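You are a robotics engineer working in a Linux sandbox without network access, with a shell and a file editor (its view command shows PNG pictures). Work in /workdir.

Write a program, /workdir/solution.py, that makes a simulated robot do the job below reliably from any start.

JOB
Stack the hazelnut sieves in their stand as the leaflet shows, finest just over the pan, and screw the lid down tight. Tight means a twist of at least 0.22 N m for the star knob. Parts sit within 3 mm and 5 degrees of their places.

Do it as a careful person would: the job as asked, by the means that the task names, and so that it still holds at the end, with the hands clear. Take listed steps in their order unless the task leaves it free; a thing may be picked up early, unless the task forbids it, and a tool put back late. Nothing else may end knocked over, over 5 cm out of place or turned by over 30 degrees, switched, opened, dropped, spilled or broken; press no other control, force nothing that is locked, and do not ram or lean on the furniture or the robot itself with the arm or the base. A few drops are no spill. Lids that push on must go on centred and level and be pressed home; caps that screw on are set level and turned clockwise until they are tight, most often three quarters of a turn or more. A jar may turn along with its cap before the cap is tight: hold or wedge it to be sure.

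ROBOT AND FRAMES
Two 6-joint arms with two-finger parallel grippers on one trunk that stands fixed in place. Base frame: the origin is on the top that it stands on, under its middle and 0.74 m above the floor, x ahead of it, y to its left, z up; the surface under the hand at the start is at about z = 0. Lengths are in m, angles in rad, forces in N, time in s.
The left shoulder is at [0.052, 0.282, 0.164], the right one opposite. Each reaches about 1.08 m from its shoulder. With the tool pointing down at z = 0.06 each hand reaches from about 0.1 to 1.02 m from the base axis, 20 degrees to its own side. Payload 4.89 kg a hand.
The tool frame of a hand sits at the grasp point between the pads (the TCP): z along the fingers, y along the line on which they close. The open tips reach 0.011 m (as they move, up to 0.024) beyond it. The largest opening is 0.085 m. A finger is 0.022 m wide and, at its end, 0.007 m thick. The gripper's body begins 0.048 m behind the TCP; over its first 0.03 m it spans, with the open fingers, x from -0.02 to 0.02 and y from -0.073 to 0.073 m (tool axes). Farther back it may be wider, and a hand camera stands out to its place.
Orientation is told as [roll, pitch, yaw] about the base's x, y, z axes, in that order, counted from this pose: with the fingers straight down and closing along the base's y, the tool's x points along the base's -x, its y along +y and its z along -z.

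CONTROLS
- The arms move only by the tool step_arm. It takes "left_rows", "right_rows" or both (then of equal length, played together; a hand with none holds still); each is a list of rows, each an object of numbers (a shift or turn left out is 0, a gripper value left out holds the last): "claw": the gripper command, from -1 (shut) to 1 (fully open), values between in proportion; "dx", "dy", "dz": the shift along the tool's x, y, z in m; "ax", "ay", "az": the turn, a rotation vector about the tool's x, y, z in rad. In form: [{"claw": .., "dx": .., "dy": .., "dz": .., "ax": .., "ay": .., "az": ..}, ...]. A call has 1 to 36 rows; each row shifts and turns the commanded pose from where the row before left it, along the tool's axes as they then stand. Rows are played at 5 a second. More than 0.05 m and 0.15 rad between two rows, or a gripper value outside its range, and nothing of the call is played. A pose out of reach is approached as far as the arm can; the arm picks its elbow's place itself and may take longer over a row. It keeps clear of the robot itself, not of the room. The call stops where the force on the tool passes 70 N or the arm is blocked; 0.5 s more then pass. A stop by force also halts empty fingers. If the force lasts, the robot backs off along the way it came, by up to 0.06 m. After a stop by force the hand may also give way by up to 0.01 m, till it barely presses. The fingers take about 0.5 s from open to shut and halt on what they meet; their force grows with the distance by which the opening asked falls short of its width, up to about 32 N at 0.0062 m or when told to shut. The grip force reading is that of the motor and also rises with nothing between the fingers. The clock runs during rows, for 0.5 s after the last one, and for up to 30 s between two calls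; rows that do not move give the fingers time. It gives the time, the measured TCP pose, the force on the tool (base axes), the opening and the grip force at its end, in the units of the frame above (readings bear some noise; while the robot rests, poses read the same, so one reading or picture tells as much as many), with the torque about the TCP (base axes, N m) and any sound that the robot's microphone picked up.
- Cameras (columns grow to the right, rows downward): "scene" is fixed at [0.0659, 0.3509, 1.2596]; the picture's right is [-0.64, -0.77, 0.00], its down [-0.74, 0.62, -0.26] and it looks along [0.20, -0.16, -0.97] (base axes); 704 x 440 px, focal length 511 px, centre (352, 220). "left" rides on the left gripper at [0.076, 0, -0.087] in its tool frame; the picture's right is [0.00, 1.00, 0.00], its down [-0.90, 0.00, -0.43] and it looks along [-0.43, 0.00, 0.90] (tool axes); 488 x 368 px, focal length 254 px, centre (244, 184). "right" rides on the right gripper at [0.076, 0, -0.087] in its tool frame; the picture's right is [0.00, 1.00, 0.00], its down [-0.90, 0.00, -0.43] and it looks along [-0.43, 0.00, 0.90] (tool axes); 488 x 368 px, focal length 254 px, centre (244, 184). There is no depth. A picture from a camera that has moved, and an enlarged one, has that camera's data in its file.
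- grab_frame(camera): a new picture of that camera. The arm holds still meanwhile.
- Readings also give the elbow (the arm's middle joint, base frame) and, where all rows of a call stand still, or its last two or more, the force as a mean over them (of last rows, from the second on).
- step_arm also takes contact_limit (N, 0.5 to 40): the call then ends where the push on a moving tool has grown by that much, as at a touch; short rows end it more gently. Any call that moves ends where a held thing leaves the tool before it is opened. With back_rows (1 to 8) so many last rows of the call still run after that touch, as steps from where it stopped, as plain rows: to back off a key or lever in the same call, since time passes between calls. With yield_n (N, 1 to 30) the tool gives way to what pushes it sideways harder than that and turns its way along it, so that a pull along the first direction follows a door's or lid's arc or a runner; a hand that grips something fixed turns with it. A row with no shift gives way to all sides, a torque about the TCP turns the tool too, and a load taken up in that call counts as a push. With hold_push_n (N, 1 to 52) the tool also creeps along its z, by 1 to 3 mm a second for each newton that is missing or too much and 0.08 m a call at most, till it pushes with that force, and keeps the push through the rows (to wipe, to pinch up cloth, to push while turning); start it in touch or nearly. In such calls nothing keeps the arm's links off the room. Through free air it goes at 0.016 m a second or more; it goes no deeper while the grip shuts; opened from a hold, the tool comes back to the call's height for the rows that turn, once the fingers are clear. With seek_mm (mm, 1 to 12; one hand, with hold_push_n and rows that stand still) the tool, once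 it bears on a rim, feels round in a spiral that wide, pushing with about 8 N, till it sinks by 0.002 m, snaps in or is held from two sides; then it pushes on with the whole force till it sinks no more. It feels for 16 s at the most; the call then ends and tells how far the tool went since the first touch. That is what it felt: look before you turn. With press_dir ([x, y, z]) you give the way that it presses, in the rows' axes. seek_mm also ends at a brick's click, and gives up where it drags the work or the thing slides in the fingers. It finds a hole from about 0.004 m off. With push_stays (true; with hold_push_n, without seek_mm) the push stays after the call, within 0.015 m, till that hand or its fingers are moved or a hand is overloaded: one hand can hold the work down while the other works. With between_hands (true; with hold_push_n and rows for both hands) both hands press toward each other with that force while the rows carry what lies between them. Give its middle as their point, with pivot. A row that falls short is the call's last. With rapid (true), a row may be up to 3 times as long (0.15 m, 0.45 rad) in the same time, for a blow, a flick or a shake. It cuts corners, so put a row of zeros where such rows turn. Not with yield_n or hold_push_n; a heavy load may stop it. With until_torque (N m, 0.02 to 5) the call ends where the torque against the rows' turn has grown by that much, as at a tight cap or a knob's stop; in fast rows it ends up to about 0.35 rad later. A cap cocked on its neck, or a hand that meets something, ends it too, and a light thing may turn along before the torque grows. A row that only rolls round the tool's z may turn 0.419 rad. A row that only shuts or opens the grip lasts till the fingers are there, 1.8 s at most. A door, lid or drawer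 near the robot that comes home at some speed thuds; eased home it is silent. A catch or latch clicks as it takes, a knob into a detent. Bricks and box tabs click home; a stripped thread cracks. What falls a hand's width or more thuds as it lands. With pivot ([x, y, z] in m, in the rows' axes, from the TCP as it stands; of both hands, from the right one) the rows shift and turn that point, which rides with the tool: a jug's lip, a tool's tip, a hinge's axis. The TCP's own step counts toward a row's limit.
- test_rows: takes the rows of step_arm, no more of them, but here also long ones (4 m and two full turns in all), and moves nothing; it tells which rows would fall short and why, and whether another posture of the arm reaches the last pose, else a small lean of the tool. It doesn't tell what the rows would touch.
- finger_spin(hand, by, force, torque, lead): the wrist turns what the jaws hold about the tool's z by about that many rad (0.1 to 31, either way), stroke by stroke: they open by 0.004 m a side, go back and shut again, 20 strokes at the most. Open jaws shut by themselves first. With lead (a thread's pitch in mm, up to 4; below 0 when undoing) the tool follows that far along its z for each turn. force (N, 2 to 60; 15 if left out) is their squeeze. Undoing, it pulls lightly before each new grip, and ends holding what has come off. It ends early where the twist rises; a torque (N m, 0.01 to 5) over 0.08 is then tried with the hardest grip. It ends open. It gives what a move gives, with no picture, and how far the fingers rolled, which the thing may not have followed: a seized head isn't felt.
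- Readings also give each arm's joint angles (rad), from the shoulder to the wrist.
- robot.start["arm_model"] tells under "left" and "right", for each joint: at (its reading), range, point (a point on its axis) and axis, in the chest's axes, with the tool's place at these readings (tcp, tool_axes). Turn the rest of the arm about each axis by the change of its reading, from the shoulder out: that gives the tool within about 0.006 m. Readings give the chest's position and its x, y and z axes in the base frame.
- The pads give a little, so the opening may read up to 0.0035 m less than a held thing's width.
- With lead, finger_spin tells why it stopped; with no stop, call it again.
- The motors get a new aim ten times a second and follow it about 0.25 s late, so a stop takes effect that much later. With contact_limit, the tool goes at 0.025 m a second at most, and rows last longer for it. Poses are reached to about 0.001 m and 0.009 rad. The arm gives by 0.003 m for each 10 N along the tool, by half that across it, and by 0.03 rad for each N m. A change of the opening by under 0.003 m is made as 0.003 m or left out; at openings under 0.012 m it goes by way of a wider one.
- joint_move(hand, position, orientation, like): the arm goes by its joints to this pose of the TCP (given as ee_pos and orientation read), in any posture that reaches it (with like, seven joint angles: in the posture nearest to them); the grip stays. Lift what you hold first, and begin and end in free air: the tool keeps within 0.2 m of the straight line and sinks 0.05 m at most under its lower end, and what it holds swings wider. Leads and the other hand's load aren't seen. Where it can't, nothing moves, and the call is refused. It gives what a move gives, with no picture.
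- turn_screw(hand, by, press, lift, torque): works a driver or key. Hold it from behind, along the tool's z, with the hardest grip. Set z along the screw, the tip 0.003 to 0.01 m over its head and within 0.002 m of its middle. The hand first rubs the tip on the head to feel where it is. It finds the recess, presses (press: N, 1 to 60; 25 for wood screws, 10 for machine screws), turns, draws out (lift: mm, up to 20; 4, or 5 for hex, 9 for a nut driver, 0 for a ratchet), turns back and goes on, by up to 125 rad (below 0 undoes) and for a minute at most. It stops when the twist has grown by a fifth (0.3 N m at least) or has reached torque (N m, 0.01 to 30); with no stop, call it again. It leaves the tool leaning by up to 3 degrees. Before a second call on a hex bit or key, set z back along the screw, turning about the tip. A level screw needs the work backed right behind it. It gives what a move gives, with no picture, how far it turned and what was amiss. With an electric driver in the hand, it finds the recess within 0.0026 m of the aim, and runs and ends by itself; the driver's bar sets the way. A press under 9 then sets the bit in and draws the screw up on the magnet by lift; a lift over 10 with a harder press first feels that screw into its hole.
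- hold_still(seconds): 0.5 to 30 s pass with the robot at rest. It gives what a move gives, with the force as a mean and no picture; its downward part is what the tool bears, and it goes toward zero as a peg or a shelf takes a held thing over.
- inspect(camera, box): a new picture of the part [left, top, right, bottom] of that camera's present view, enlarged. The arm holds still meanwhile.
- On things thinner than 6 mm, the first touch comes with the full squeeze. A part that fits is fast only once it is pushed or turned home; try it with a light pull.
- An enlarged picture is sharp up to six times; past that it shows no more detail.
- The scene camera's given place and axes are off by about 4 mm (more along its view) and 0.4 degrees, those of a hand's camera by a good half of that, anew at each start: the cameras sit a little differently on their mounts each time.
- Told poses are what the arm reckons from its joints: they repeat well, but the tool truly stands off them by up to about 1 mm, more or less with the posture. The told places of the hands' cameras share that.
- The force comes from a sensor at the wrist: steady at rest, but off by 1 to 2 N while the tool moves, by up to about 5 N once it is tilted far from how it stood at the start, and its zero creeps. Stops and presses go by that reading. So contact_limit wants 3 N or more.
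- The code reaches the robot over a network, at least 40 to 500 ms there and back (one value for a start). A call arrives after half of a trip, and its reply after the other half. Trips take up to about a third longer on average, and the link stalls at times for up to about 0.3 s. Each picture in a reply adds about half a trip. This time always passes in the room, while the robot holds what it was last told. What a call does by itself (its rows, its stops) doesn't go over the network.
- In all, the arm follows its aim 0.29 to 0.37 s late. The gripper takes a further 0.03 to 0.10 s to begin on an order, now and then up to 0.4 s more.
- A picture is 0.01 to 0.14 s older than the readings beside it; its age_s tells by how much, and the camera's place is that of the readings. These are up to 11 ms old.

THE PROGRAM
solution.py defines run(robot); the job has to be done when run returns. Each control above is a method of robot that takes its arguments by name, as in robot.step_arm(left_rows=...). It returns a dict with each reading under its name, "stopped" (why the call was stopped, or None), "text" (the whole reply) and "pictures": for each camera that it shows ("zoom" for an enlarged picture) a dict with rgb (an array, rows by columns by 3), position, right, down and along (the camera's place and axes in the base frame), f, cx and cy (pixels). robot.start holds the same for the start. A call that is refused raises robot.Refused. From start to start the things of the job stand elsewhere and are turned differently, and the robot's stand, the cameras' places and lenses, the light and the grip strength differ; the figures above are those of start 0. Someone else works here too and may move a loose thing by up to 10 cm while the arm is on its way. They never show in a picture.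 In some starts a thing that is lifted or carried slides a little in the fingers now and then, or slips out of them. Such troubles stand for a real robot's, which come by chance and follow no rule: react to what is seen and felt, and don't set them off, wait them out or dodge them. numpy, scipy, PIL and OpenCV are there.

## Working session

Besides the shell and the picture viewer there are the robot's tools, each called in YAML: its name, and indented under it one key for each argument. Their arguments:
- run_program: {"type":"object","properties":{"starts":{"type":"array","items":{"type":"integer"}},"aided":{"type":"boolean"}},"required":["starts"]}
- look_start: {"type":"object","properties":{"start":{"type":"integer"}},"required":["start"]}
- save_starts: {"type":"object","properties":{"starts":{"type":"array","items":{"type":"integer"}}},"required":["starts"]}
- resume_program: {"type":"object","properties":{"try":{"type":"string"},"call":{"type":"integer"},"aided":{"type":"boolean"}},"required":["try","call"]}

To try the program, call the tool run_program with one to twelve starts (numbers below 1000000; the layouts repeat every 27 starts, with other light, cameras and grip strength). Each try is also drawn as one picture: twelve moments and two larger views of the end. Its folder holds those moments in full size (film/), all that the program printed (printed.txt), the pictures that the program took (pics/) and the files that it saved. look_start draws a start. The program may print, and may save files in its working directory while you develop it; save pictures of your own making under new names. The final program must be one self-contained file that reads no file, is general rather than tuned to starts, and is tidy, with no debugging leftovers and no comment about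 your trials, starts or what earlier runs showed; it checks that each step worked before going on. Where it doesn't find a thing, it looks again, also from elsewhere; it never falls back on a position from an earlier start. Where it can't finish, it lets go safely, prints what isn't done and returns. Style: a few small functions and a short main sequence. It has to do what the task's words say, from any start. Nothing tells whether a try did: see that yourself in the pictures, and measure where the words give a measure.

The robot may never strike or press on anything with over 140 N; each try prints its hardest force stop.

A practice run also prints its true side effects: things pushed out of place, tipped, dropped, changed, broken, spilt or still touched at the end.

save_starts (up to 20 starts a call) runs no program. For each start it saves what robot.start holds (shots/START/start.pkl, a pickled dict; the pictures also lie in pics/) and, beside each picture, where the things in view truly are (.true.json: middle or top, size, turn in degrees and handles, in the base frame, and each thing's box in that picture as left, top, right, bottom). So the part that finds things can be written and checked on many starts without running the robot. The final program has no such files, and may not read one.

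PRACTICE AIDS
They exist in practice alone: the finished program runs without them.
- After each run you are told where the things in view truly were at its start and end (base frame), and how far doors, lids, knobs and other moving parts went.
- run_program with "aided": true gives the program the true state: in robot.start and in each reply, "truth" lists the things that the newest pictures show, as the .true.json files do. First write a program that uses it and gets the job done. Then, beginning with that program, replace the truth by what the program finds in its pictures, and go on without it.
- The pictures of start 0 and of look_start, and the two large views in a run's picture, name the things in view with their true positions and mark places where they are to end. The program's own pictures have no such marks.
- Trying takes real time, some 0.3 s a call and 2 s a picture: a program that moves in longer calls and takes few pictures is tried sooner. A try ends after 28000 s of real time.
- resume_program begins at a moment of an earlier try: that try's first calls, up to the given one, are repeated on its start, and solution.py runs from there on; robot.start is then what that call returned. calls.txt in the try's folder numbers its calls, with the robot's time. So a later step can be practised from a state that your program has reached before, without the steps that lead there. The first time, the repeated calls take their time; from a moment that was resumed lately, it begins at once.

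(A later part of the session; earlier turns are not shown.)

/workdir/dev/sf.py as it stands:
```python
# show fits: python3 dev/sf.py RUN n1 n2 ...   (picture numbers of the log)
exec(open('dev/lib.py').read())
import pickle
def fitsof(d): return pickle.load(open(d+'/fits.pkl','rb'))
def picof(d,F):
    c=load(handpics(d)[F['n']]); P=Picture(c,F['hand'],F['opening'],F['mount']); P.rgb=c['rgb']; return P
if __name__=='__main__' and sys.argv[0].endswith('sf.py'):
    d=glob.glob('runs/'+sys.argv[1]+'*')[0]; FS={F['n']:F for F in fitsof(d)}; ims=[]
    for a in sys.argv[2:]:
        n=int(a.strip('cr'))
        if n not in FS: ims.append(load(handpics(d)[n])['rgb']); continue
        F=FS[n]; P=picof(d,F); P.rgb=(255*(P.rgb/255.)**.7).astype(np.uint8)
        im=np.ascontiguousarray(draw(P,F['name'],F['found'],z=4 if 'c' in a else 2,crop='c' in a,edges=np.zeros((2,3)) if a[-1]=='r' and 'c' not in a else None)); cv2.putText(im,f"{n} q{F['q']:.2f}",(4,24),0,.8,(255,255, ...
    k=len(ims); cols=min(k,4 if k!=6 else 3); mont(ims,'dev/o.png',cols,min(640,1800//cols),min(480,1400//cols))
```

```bash
cd /workdir; sed -n 90,150p runs/029_start90/log.txt | cut -c1-220; echo; echo ------; sed -n 55,115p runs/029_start67/log.txt | cut -c1-220
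```

```text
 385.5     right {'hold_push_n': 6, 'press_dir': [-0.01, -0.0, 1.0]} -> [ 0.3211  0.0191  0.175  -0.007   0.011   1.56  ] op 0.0029 F [-2.2 -0.5  4. ]   
 385.5   fit#64 check_hold<put green q 0.84 [ 0.38    0.019   0.1404 -0.0245 -0.0095  0.7748] d [  0.2   1.    1.  -11.8 -12.3   0.2] op 0.0029
 387.5   fit#65 check_hold<put green q 0.76 [0.3762 0.0196 0.1571 0.0228 0.0197 0.7859] d [-0.4  0.9 -0.2  3.   2.7  0.1] op 0.0029
 392.0     right {'contact_limit': 4} -> [ 0.3193  0.0188  0.1779  0.003  -0.007   1.571 ] op 0.0029 F [ 0.1  0.1 -1.5] stopped in row 8 (right hand): the force on the tool changed  
 394.6     right {'hold_push_n': 6, 'press_dir': [0.01, -0.0, 1.0]} -> [ 0.3193  0.0192  0.1758 -0.004  -0.013   1.569 ] op 0.0029 F [-0.8 -1.   4.4]   
 394.6   fit#66 check_hold<put green q 0.75 [ 0.378   0.0201  0.1407 -0.0002 -0.0218  0.7835] d [ 0.1  0.6  0.7 -6.5 -9.8 -0. ] op 0.0029
 396.7   fit#67 check_hold<put green q 0.75 [0.3779 0.0209 0.1565 0.0105 0.016  0.7836] d [-0.1  0.9 -0.7  7.6 -1.   0. ] op 0.0029
 401.2     right {'contact_limit': 4} -> [0.3201 0.0208 0.1789 0.     0.012  1.569 ] op 0.0029 F [-0.1 -0.2 -2.2] stopped in row 8 (right hand): the force on the tool changed  
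 403.8     right {'hold_push_n': 6, 'press_dir': [-0.01, -0.0, 1.0]} -> [ 0.3204  0.0206  0.1753 -0.008   0.01    1.567 ] op 0.0029 F [ 0.7 -0.7  3.3]   
 403.8   fit#68 check_hold<put green q 0.75 [ 0.3795  0.0214  0.1405  0.0003 -0.0289  0.7816] d [  0.3   1.4   0.7  13.  -30.4   0. ] op 0.0029
 405.9   fit#69 check_hold<put green q 0.81 [0.3767 0.0171 0.1566 0.0085 0.0212 0.7831] d [ -0.    1.1  -0.3  17.  -17.   -0. ] op 0.0029
 410.5     right {'contact_limit': 4} -> [0.3196 0.0183 0.1772 0.003  0.021  1.569 ] op 0.0024 F [-0.2  1.2 -1. ] stopped in row 9 (right hand): the force on the tool changed  
 413.0     right {'hold_push_n': 6, 'press_dir': [-0.02, -0.0, 1.0]} -> [ 0.3198  0.0188  0.1757 -0.004   0.023   1.565 ] op 0.0029 F [-0.7 -0.7  3.8]   
 413.0   fit#70 check_hold<put green q 0.82 [ 0.3785  0.0188  0.1409 -0.011  -0.0171  0.7798] d [  0.1   1.1   0.9   8.1 -30.5   0.2] op 0.0029
 413.0 PRINT Trouble with the green: it does not go down on its seat.
 421.0     right {'contact_limit': 20} -> [0.3203 0.0187 0.2972 0.007  0.023  1.566 ] op 0.0029 F [-0.5  0.1 -2. ]   
 431.2     right {'contact_limit': 4} -> [ 0.1384 -0.1286  0.0339  0.002   0.002   0.787 ] op 0.0024 F [-0.6  1.2 -1.4] stopped in row 27 (right hand): the force on the tool change  
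 452.7 parts True {'green': [[0.18, -0.166, 0.0]], 'blue': [[0.2, 0.134, 0.0]], 'lid': [[0.464, 0.246, 0.262]], 'knob': [[0.332, -0.258, 0.0], [0.224, -0.378, 0.0]]}
 462.7 approach right [ 0.1386 -0.1246  0.036   0.      0.      0.7854]
 462.7   fit#75 identify<identify green q 0.84 [ 0.1786 -0.1693  0.      0.      0.      0.    ] d [-1.4 -3.3  0.   0.   0.   0. ] op 0.0305
 462.7 identified green [ 0.1786 -0.1693  0.      0.      0.      0.    ] tilt 0.00 0.2 s
 466.3 approach right [ 0.1373 -0.1279  0.036   0.      0.      0.7854]
 470.2     right {'contact_limit': 8} -> [ 0.1367 -0.1277  0.0356  0.      0.      0.785 ] op 0.0305 F [-0.3  0.5 -0.1]   
 470.2   fit#76 take<fetch green q 0.63 [ 0.1789 -0.1692  0.      0.      0.      0.    ] d [0.3 0.1 0.  0.  0.  0. ] op 0.0305
 473.8   fit#77 check_hold<fetch green q 0.83 [ 0.1785 -0.1689  0.0673  0.0035  0.001  -0.0004] d [ 0.2  0.4 -2.8  2.1 -0.4 -0. ] op 0.0024
 478.8 approach right [ 0.3277  0.0485  0.1647 -0.0012  0.0018  1.043 ]
 478.8   fit#78 check_hold<put green q 0.71 [0.379  0.0198 0.2636 0.0053 0.0036 0.2616] d [ 0.1  0.3 -2.4  5.3  0.7  0. ] op 0.0024
 481.4   fit#79 check_hold<put green q 0.77 [0.3775 0.0197 0.1567 0.0041 0.007  0.2526] d [-0.4  0.7 -6.4  7.   7.   0. ] op 0.0029
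 486.2     right {'contact_limit': 4} -> [ 0.3286  0.0482  0.1823 -0.012   0.004   1.045 ] op 0.0029 F [ 0.2 -0.3 -0.5] stopped in row 9 (right hand): the force on the tool changed  
 488.7     right {'hold_push_n': 6, 'press_dir': [-0.0, 0.01, 1.0]} -> [ 0.3287  0.0483  0.181  -0.019   0.002   1.045 ] op 0.0029 F [ 0.  -1.1  6.9]   
 488.7   fit#80 check_hold<put green q 0.76 [ 0.3796  0.019   0.142  -0.019  -0.018   0.2598] d [-0.2  0.4 -4.2 -4.2 -5.9  0.1] op 0.0029
 490.7   fit#81 check_hold<put green q 0.81 [0.3776 0.019  0.1552 0.0164 0.0134 0.2516] d [ 0.   0.8 -6.3 10.1 -0.1  0. ] op 0.0024
 495.3     right {'contact_limit': 4} -> [ 0.3278  0.0484  0.183  -0.002   0.006   1.044 ] op 0.0029 F [ 0.3 -0.3 -0.9] stopped in row 9 (right hand): the force on the tool changed  
 497.8     right {'hold_push_n': 6, 'press_dir': [-0.01, 0.0, 1.0]} -> [ 0.3278  0.0488  0.1823 -0.004   0.004   1.044 ] op 0.0029 F [-0.5 -0.7  3.9]   
 497.8   fit#82 check_hold<put green q 0.75 [ 0.3776  0.0198  0.1426 -0.0013 -0.0044  0.2586] d [-0.8  0.6 -3.9  4.3 -4.4  0. ] op 0.0029
 500.0   fit#83 check_hold<put green q 0.81 [0.3802 0.0189 0.1554 0.0029 0.0096 0.2576] d [ 0.1  0.5 -6.3  5.7 -0.3  0. ] op 0.0024
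 504.6     right {'contact_limit': 4} -> [ 0.3291  0.0482  0.1823 -0.002   0.003   1.044 ] op 0.0029 F [-0.8  0.9 -1. ] stopped in row 9 (right hand): the force on the tool changed  
 507.1     right {'hold_push_n': 6, 'press_dir': [-0.0, 0.0, 1.0]} -> [ 0.3295  0.0483  0.1809 -0.012   0.      1.042 ] op 0.0029 F [0.  0.1 3.8]   
 507.1   fit#84 check_hold<put green q 0.77 [ 0.38    0.019   0.1421 -0.0147 -0.023   0.2568] d [ -0.4   0.5  -3.5  -6.2 -14.5   0.1] op 0.0029
 509.3   fit#85 check_hold<put green q 0.77 [0.3768 0.0194 0.1548 0.0155 0.0213 0.2585] d [ 0.2  0.9 -6.7  9.1 -4.9 -0. ] op 0.0024
 513.7     right {'contact_limit': 4} -> [0.326  0.0488 0.1854 0.002  0.014  1.042 ] op 0.0024 F [-0.3  0.4 -1.4] stopped in row 8 (right hand): the force on the tool changed  
 516.2     right {'hold_push_n': 6, 'press_dir': [-0.01, -0.0, 1.0]} -> [0.3262 0.0487 0.185  0.     0.009  1.042 ] op 0.0029 F [-0.8  0.3  4. ]   
 516.2   fit#86 check_hold<put green q 0.73 [0.3765 0.0192 0.1431 0.0056 0.0034 0.2566] d [-0.1  0.3 -5.9 12.  -3.   0. ] op 0.0029
 518.3   fit#87 check_hold<put green q 0.72 [ 0.3777  0.0205  0.1567 -0.0061  0.0026  0.2566] d [ 0.4  0.7 -7.   7.4 -6.6  0.1] op 0.0024
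 522.8     right {'contact_limit': 4} -> [0.3275 0.0494 0.1848 0.004  0.009  1.042 ] op 0.0029 F [-0.3  0.3 -1.8] stopped in row 8 (right hand): the force on the tool changed  
 525.4     right {'hold_push_n': 6, 'press_dir': [-0.01, -0.0, 1.0]} -> [0.3278 0.0493 0.1821 0.     0.007  1.042 ] op 0.0029 F [-0.5 -0.6  4. ]   
 525.4   fit#88 check_hold<put green q 0.76 [ 0.3781  0.0202  0.1413  0.0032 -0.0036  0.2566] d [-0.1  0.7 -4.8  8.1 -8.6  0. ] op 0.0029
 527.4   fit#89 check_hold<put green q 0.80 [ 0.3781  0.0179  0.1566 -0.0044  0.0043  0.2566] d [ 0.3  0.6 -6.6  6.9 -7.   0.1] op 0.0024
 532.2     right {'contact_limit': 4} -> [ 0.3276  0.0473  0.1827 -0.003   0.012   1.042 ] op 0.0029 F [-0.1  1.1  0.3] stopped in row 9 (right hand): the force on the tool changed  
 534.7     right {'hold_push_n': 6, 'press_dir': [-0.01, 0.0, 1.0]} -> [ 0.3278  0.047   0.1817 -0.005   0.01    1.042 ] op 0.0029 F [-0.8  0.7  4.7]   
 534.7   fit#90 check_hold<put green q 0.74 [ 0.3776  0.0178  0.1422 -0.0017 -0.0082  0.2567] d [ -0.7   0.8  -3.8   8.9 -11.7   0.1] op 0.0029
 534.7 PRINT Trouble with the green: it does not go down on its seat.
 542.5     right {'contact_limit': 20} -> [ 0.3278  0.0479  0.2977 -0.002   0.012   1.042 ] op 0.0024 F [-0.5  0.3 -2.6]   
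 552.1     right {'contact_limit': 4} -> [ 0.1367 -0.1268  0.0401  0.      0.      0.789 ] op 0.0024 F [ 0.   0.7 -1.7] stopped in row 25 (right hand): the force on the tool change  
 573.1 parts True {'green': [[0.176, -0.162, 0.0]], 'blue': [[0.2, 0.134, 0.0]], 'lid': [[0.464, 0.246, 0.262]], 'knob': [[0.224, -0.378, 0.0], [0.332, -0.258, 0.0]]}
 582.5 approach right [ 0.1346 -0.1206  0.036   0.      0.      0.7854]
 582.5   fit#95 identify<identify green q 0.81 [ 0.1772 -0.1675  0.      0.      0.      0.    ] d [ 1.2 -5.5  0.   0.   0.   0. ] op 0.0300
 582.5 identified green [ 0.1772 -0.1675  0.      0.      0.      0.    ] tilt 0.00 0.2 s
 585.9 approach right [ 0.1358 -0.1261  0.036   0.      0.      0.7854]
 589.6     right {'contact_limit': 8} -> [ 0.1365 -0.1262  0.0352 -0.003   0.002   0.787 ] op 0.0300 F [-0.5  0.9 -0.7]   
 589.6   fit#96 take<fetch green q 0.64 [ 0.1772 -0.1671  0.      0.      0.      0.    ] d [0.  0.4 0.  0.  0.  0. ] op 0.0300

------
 210.9   fit#39 check_hold<put green q 0.79 [ 0.3297  0.0195  0.1609 -0.0036  0.0011 -0.7836] d [ 0.1 -2.  -0.8  4.9 -0.3 -0. ] op 0.0041
 216.5     left {'contact_limit': 4} -> [ 0.3882  0.0212  0.1614 -0.007  -0.005  -1.569 ] op 0.0041 F [-0.3 -0.4  0.8] stopped in row 14 (left hand): the force on the tool changed  
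 218.9     left {'hold_push_n': 6, 'press_dir': [0.0, 0.01, 1.0]} -> [ 0.3882  0.0212  0.1614 -0.007  -0.005  -1.569 ] op 0.0041 F [-0.7 -0.1  3.3]   
 218.9   fit#40 check_hold<put green q 0.88 [ 0.33    0.019   0.1256  0.0007  0.0061 -0.7837] d [ 0.5 -1.9 -0.2  9.1  4.7 -0. ] op 0.0041
 222.6   fit#41 in_place<bring green q 0.88 [ 0.3301  0.0191  0.1252  0.0013 -0.0005  0.0035] d [ 0.6 -0.1 -0.8  1.3 -0.5 -0. ] op 0.0300
 229.2 approach left [0.196  0.1475 0.036  0.     0.     0.    ]
 229.2   fit#42 identify<identify blue q 0.86 [0.1929 0.2016 0.     0.     0.     0.    ] d [-3.1 -4.4  0.   0.   0.   0. ] op 0.0300
 229.2 identified blue [0.1929 0.2016 0.     0.     0.     0.    ] tilt 0.00 0.2 s
 232.3 approach left [0.1929 0.1431 0.036  0.     0.     0.    ]
 236.0     left {'contact_limit': 8} -> [ 0.1928  0.1427  0.0352 -0.005   0.      0.002 ] op 0.0300 F [-0.4  0.   0.4]   
 236.0   fit#43 take<fetch blue q 0.75 [0.1932 0.2015 0.     0.     0.     0.    ] d [ 0.3 -0.1  0.   0.   0.   0. ] op 0.0300
 239.4   fit#44 check_hold<fetch blue q 0.83 [ 0.1924  0.2005  0.0688 -0.0079  0.      0.004 ] d [ 0.1 -1.  -0.1 -0.9  0.  -0. ] op 0.0028
 244.1 approach left [ 0.2797 -0.0097  0.194   0.0009 -0.     -1.0437]
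 244.1   fit#45 check_hold<put blue q 0.80 [ 0.3295  0.0171  0.2629 -0.0011  0.0057 -1.045 ] d [ 0.1 -0.8 -0.3 -5.1  0.7  0. ] op 0.0028
 246.1   fit#46 check_hold<put blue q 0.83 [ 0.3289  0.0186  0.1928  0.0035  0.0001 -1.046 ] d [-0.4 -1.  -0.5 -5.5  0.1  0. ] op 0.0028
 251.6     left {'contact_limit': 4} -> [ 0.2789 -0.01    0.1928  0.009   0.     -1.046 ] op 0.0028 F [0.3 0.  0.7] stopped in row 14 (left hand): the force on the tool changed  
 254.3     left {'hold_push_n': 6, 'press_dir': [0.0, -0.01, 1.0]} -> [ 0.279  -0.0102  0.1912  0.007   0.002  -1.046 ] op 0.0028 F [-0.5  0.1 -0.6] stopped in row 8 (left hand): the force on the tool passed i  
 254.3   fit#47 check_hold<put blue q 0.84 [ 0.3315  0.0167  0.1566  0.0104 -0.0423 -1.0463] d [  1.7  -2.6   1.    3.4 -44.3  -0.3] op 0.0028
 257.6   fit#48 in_place<bring blue q 0.11 [ 0.3287  0.0194  0.158   0.0013 -0.      0.0035] d [-0.8  0.2  0.   1.3 -0.  -0. ] op 0.0300
 257.6   fit#48 in_place<bring blue q 0.12 [ 0.3292  0.0231  0.1566 -0.0014  0.0311  0.0035] d [-0.3  3.9 -1.4 -1.4 31.1  0. ] op 0.0300
 257.6 PRINT Trouble with the blue: it has not stayed on its seat.
 262.8     left {'contact_limit': 20} -> [ 0.2785 -0.0105  0.3025  0.005  -0.003  -1.047 ] op 0.0400 F [ 0.1 -0.4 -0.1]   
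 279.8 parts False {'lid': [[0.436, 0.226, -0.262]], 'knob': [[0.344, -0.222, 0.0], [0.056, -0.222, 0.0]]}
 296.8 parts False {'blue': [[-0.048, -0.542, 0.0]], 'lid': [[0.436, 0.23, -0.262]], 'knob': [[0.344, -0.222, 0.0], [0.056, -0.222, 0.0]]}
 319.3 parts False {'blue': [[-0.048, -0.542, 0.0]], 'lid': [[0.436, 0.226, -0.262]], 'knob': [[0.344, -0.222, 0.0], [0.056, -0.222, 0.0]]}
 331.7 approach left [ 0.3594  0.0709  0.194   0.      0.     -0.5208]
 331.7   fit#61 in_place<bring_again blue q 0.13 [0.3293 0.0194 0.155  0.     0.0001 0.0035] d [-0.2  0.3 -3.   0.   0.1  0. ] op 0.0300
 331.7   fit#61 in_place<bring_again blue q 0.14 [0.3284 0.0201 0.1567 0.003  0.0001 0.0035] d [-1.1  0.9 -1.3  3.   0.1 -0. ] op 0.0300
 331.7 PRINT Trouble with the blue: no hand has room to get there.
 338.0     left {'contact_limit': 20} -> [ 0.3599  0.0716  0.3005  0.      0.     -0.522 ] op 0.0400 F [-0.1 -0.1  0.2]   
 354.3 parts False {'lid': [[0.436, 0.226, -0.262]], 'knob': [[0.344, -0.222, 0.0], [0.052, -0.226, 0.0]]}
 371.2 parts False {'blue': [[-0.044, -0.542, 0.0]], 'lid': [[0.436, 0.226, -0.262]], 'knob': [[0.344, -0.222, 0.0], [0.052, -0.226, 0.0]]}
 393.9 parts False {'blue': [[-0.044, -0.542, 0.0]], 'lid': [[0.436, 0.226, -0.262]], 'knob': [[0.344, -0.222, 0.0], [0.052, -0.226, 0.0]]}
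 406.0 approach right [ 0.3597 -0.0304  0.194   0.      0.      0.5264]
 406.0   fit#74 in_place<bring_again blue q 0.11 [0.331  0.02   0.1582 0.0001 0.0002 0.0028] d [ 0.7 -0.2  0.2  0.1  0.2  0. ] op 0.0300
 406.0   fit#74 in_place<bring_again blue q 0.19 [ 0.3303  0.0088  0.1548  0.012  -0.0474  0.0028] d [  0.  -11.4  -3.2  12.  -47.4   0. ] op 0.0300
 406.0 PRINT Trouble with the blue: no hand has room to get there.
 413.6     right {'contact_limit': 20} -> [ 0.3595 -0.0304  0.3003  0.     -0.002   0.524 ] op 0.0400 F [ 1.3 -0.6  0.3]   
 429.1 parts True {'blue': [[0.44, -0.078, 0.0]], 'lid': [[0.436, 0.226, -0.262]], 'knob': [[0.344, -0.222, 0.0], [0.052, -0.226, 0.0]]}
 437.4 approach right [ 0.4551 -0.1345  0.036   0.      0.      0.2618]
 437.4   fit#79 identify<identify blue q 0.27 [ 0.4392 -0.078   0.      0.      0.      0.    ] d [-0.8 -0.   0.   0.   0.   0. ] op 0.0304
 437.4   fit#79 identify<identify blue q 0.34 [ 0.4315 -0.0546  0.      0.      0.      0.    ] d [-8.5 23.4  0.   0.   0.   0. ] op 0.0304
 437.4   fit#79 identify<identify blue q 0.81 [ 0.4324 -0.0728  0.0181 -0.0002  0.35    0.    ] d [ -7.6   5.2   8.1  -0.2 350.    0. ] op 0.0304
 437.4 identified blue [ 0.4324 -0.0728  0.0181 -0.0002  0.35    0.    ] tilt 0.35 0.8 s
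 442.9 approach right [ 0.4454 -0.1313  0.0532 -0.      0.4     0.0006]
 446.8     right {'contact_limit': 8} -> [ 0.4454 -0.1313  0.0524 -0.002   0.4     0.    ] op 0.0304 F [ 0.3 -0.6  0.5]   
 446.8   fit#80 take<fetch blue q 0.80 [ 0.4322 -0.0732  0.0181 -0.0002  0.35    0.    ] d [-0.2 -0.3  0.   0.   0.   0. ] op 0.0304
 449.8   fit#81 check_hold<fetch blue q 0.90 [ 0.4597 -0.0727  0.0831  0.003   0.3519 -0.0007] d [-0.5  0.2  0.6  7.1  3.9 -0.4] op 0.0036
 454.4 approach right [ 0.3813 -0.0083  0.1954 -0.0072  0.0461  1.0505]
 454.4   fit#82 check_hold<put blue q 0.84 [ 0.3303  0.0194  0.2638  0.0002 -0.0048  1.0524] d [-0.4 -1.3  0.4  5.2  5.2 -0.3] op 0.0036
 456.4   fit#83 check_hold<put blue q 0.81 [ 0.3308  0.0203  0.1925 -0.0053 -0.0028  1.0507] d [-0.3 -1.3  0.   1.6  3.2 -0.1] op 0.0036
 461.9     right {'contact_limit': 4} -> [ 0.3815 -0.0082  0.1894  0.      0.047   1.051 ] op 0.0036 F [ 1.3 -0.3 -1.4]   
 464.4     right {'hold_push_n': 6, 'press_dir': [-0.05, -0.0, 1.0]} -> [ 0.3817 -0.0084  0.1734  0.      0.047   1.051 ] op 0.0036 F [ 0.9 -0.4 -0.9]   
 464.4   fit#84 check_hold<put blue q 0.80 [0.3309 0.0196 0.1361 0.005  0.0026 1.0502] d [-0.  -1.1  0.2  5.   5.7 -0.3] op 0.0036
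 467.6   fit#85 in_place<bring blue q 0.15 [ 0.3326  0.019   0.154   0.0002 -0.0002  0.0028] d [ 2.4 -1.2 -4.   0.2 -0.2 -0. ] op 0.0300
 467.6   fit#85 in_place<bring blue q 0.22 [0.3255 0.0151 0.1494 0.0069 0.0038 0.0028] d [-4.7 -5.1 -8.6  6.9  3.8 -0. ] op 0.0300
 467.6 PRINT Trouble with the blue: it has not stayed on its seat.
 474.9     right {'contact_limit': 20} -> [ 0.3808 -0.0087  0.3001  0.      0.047   1.051 ] op 0.0400 F [ 1.1 -0.1 -0.4]   
 490.5 parts False {'lid': [[0.436, 0.226, -0.262]], 'knob': [[0.344, -0.222, 0.0], [0.056, -0.222, 0.0]]}
 507.6 parts False {'blue': [[-0.052, -0.538, 0.0]], 'lid': [[0.436, 0.226, -0.262]], 'knob': [[0.344, -0.222, 0.0], [0.056, -0.222, 0.0]]}
 530.4 parts False {'blue': [[-0.052, -0.538, 0.0]], 'lid': [[0.436, 0.226, -0.262]], 'knob': [[0.344, -0.222, 0.0], [0.056, -0.222, 0.0]]}
```

```bash
cd /workdir; python3 dev/sf.py 029_start90 18 19 20 33 40 47 54 60; cp dev/o.png dev/o1.png
```

```text
(no output)
```

View /workdir/dev/o1.png

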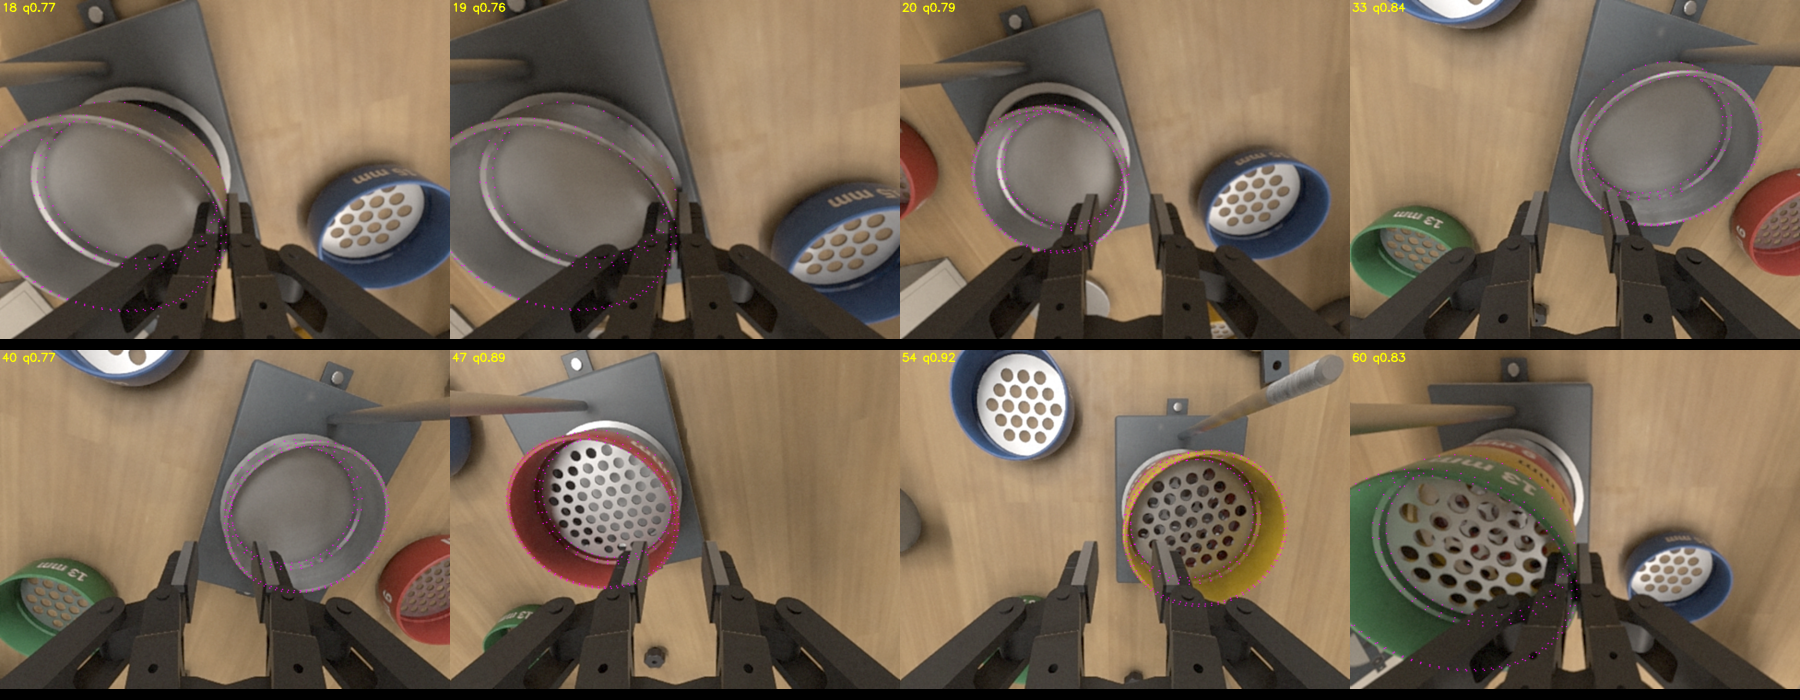

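```bash
cd /workdir; grep -n "force on the tool passed" runs/*/log.txt | cut -c1-260 | head -30; grep -n "254\.\|251\." runs/029_start67/calls.txt | head; cat runs/029_start67/printed.txt | head -20
```

```text
runs/026_start61/log.txt:16: 112.1     right {} -> [ 0.4132 -0.2037  0.1171 -0.061   0.695   2.251 ] op 0.0329 F [ 8.4  4.  -5.1] stopped in row 7 (right hand): the force on the tool passed   
runs/026_start61/log.txt:17: 112.1 PRINT the right arm did not arrive: stopped in row 7 (right hand): the force on the tool passed its limit at 322 N (the readings are from after the stop); the commanded pose is now the measured one
runs/026_start61/log.txt:18: 113.2     left {} -> [ 0.4203  0.4222  0.4188 -0.007   0.     -0.002 ] op 0.0400 F [-0.2 -1.   0.8] stopped in row 1 (right hand): the force on the tool passed   
runs/029_start67/log.txt:71: 254.3     left {'hold_push_n': 6, 'press_dir': [0.0, -0.01, 1.0]} -> [ 0.279  -0.0102  0.1912  0.007   0.002  -1.046 ] op 0.0028 F [-0.5  0.1 -0.6] stopped in row 8 (left hand): the force on the tool passed i  
152:152 251.6 s step_arm
153:153 254.3 s step_arm
154:154 254.6 s grab_frame
Trouble with the blue: it has not stayed on its seat.
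Trouble with the blue: no hand has room to get there.
Trouble with the blue: no hand has room to get there.
Trouble with the blue: it has not stayed on its seat.
Trouble with the blue: no hand has room to get there.
Trouble with the blue: no hand has room to get there.
Trouble with the blue: no hand has room to get there.
Trouble with the blue: no hand has room to get there.
CRASH, see log
```

```bash
cd /workdir; grep -n "def put" -A28 src_bak1/70_handling.py; grep -n "def press" -A6 src_bak1/40_arm.py; grep -n "def let_go" -A10 src_bak1/70_handling.py; python3 dev/sf.py 029_start67 46 47 48 61 74 79 84 85; cp dev/o.png dev/o1.png
```

```text
74:def put(cell, arm, seat):
75-    """Lowers the held part by touch, and lets go only once it is down on the seat."""
76-    def over(height, nudge):
77-        return chain(seat + pose(*nudge, height), inverse(arm.held))
78-
79-    shape, lift = SHAPES[arm.load], ROD_TOP + 0.04 - seat[2]
80-    yaws = YAWS[::12] if shape is LID else YAWS
81-    options = [(0., chain(seat + pose(yaw=yaw), inverse(arm.held))) for yaw in yaws]
82-    _, hand = cell.approach([arm], options, lambda hand: raised(hand, lift), shape.opening, cell.stand)
83-    seat = chain(hand, arm.held)
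84-    if lift > 0.1:
85-        check_hold(arm)
86-    for nudge in NUDGES:
87-        arm.go(over(GAP, nudge))
88-        check_hold(arm)
89-        arm.go(over(GAP, nudge))
90-        arm.move(over(-0.006, nudge), step=0.003, contact_limit=4)
91-        arm.press(6)
92-        if seated(shape, check_hold(arm), seat):
93-            return let_go(arm)
94-    raise Trouble('it does not go down on its seat')
95-
96-
97:def put_back(cell, arm):
98-    """Sets the held part down where it was taken from."""
99-    cell.travel(arm, backed(arm.origin, HOVER))
100-    arm.move(backed(arm.origin, -0.01), step=0.003, contact_limit=4)
101-    let_go(arm)
102-
103-
104-def recover(cell):
105-    """After a step has failed: the hands rise, and put back what they still hold."""
106-    cell.shunned.append(cell.choice)
107-    for arm in cell.arms:
108-        if not arm.load:
109-            arm.grip(max(arm.opening, 0.02) + 0.01)
110-        if apart(arm.pose, cell.stand) < 0.1:
111-            arm.move(raised(arm.pose, max(TRAVEL - arm.pose[2], 0)))
112-        elif arm.pose[2] < 0.08:
113-            arm.move(backed(arm.pose, HOVER))
114-        if arm.load:
115-            put_back(cell, arm)
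116-
117-
118-def in_place(arm, name, place):
119-    """Whether that hand, which is over the stand, sees the part on its seat."""
120-    seat, shape = chain(arm.stand, place), SHAPES[name]
121-    play = pose(0.005, 0.005, 0.008, 0.08, 0.08, 0.6 * (shape is KNOB))
122-    found, quality = fit(arm.look(), name, seat, play)
123-    return quality > 0.5 and seated(shape, found, seat)
124-
125-
104:    def press(self, force, **options):
105-        """Pushes straight down with that force."""
106-        down = -axes(self.pose)[2] * TO_TOOL
107-        self.play([{'dz': 0.}] * 8, hold_push_n=force, press_dir=down.tolist(), **options)
108-
109-    def look(self):
110-        shot = self.robot.grab_frame(camera=self.name)['pictures'][self.name]
64:def let_go(arm):
65-    opening, arm.load = SHAPES[arm.load].opening, None
66-    arm.grip(opening)
67-    arm.go(backed(arm.aim, HOVER) if arm.pose[2] < 0.05 else raised(arm.aim, HOVER))
68-
69-
70-def seated(shape, at, seat):
71-    return apart(at, seat) < 0.004 and at[2] + shape.discs[0, 2] * tilt(at) < seat[2] + 0.004
72-
73-
74-def put(cell, arm, seat):
```

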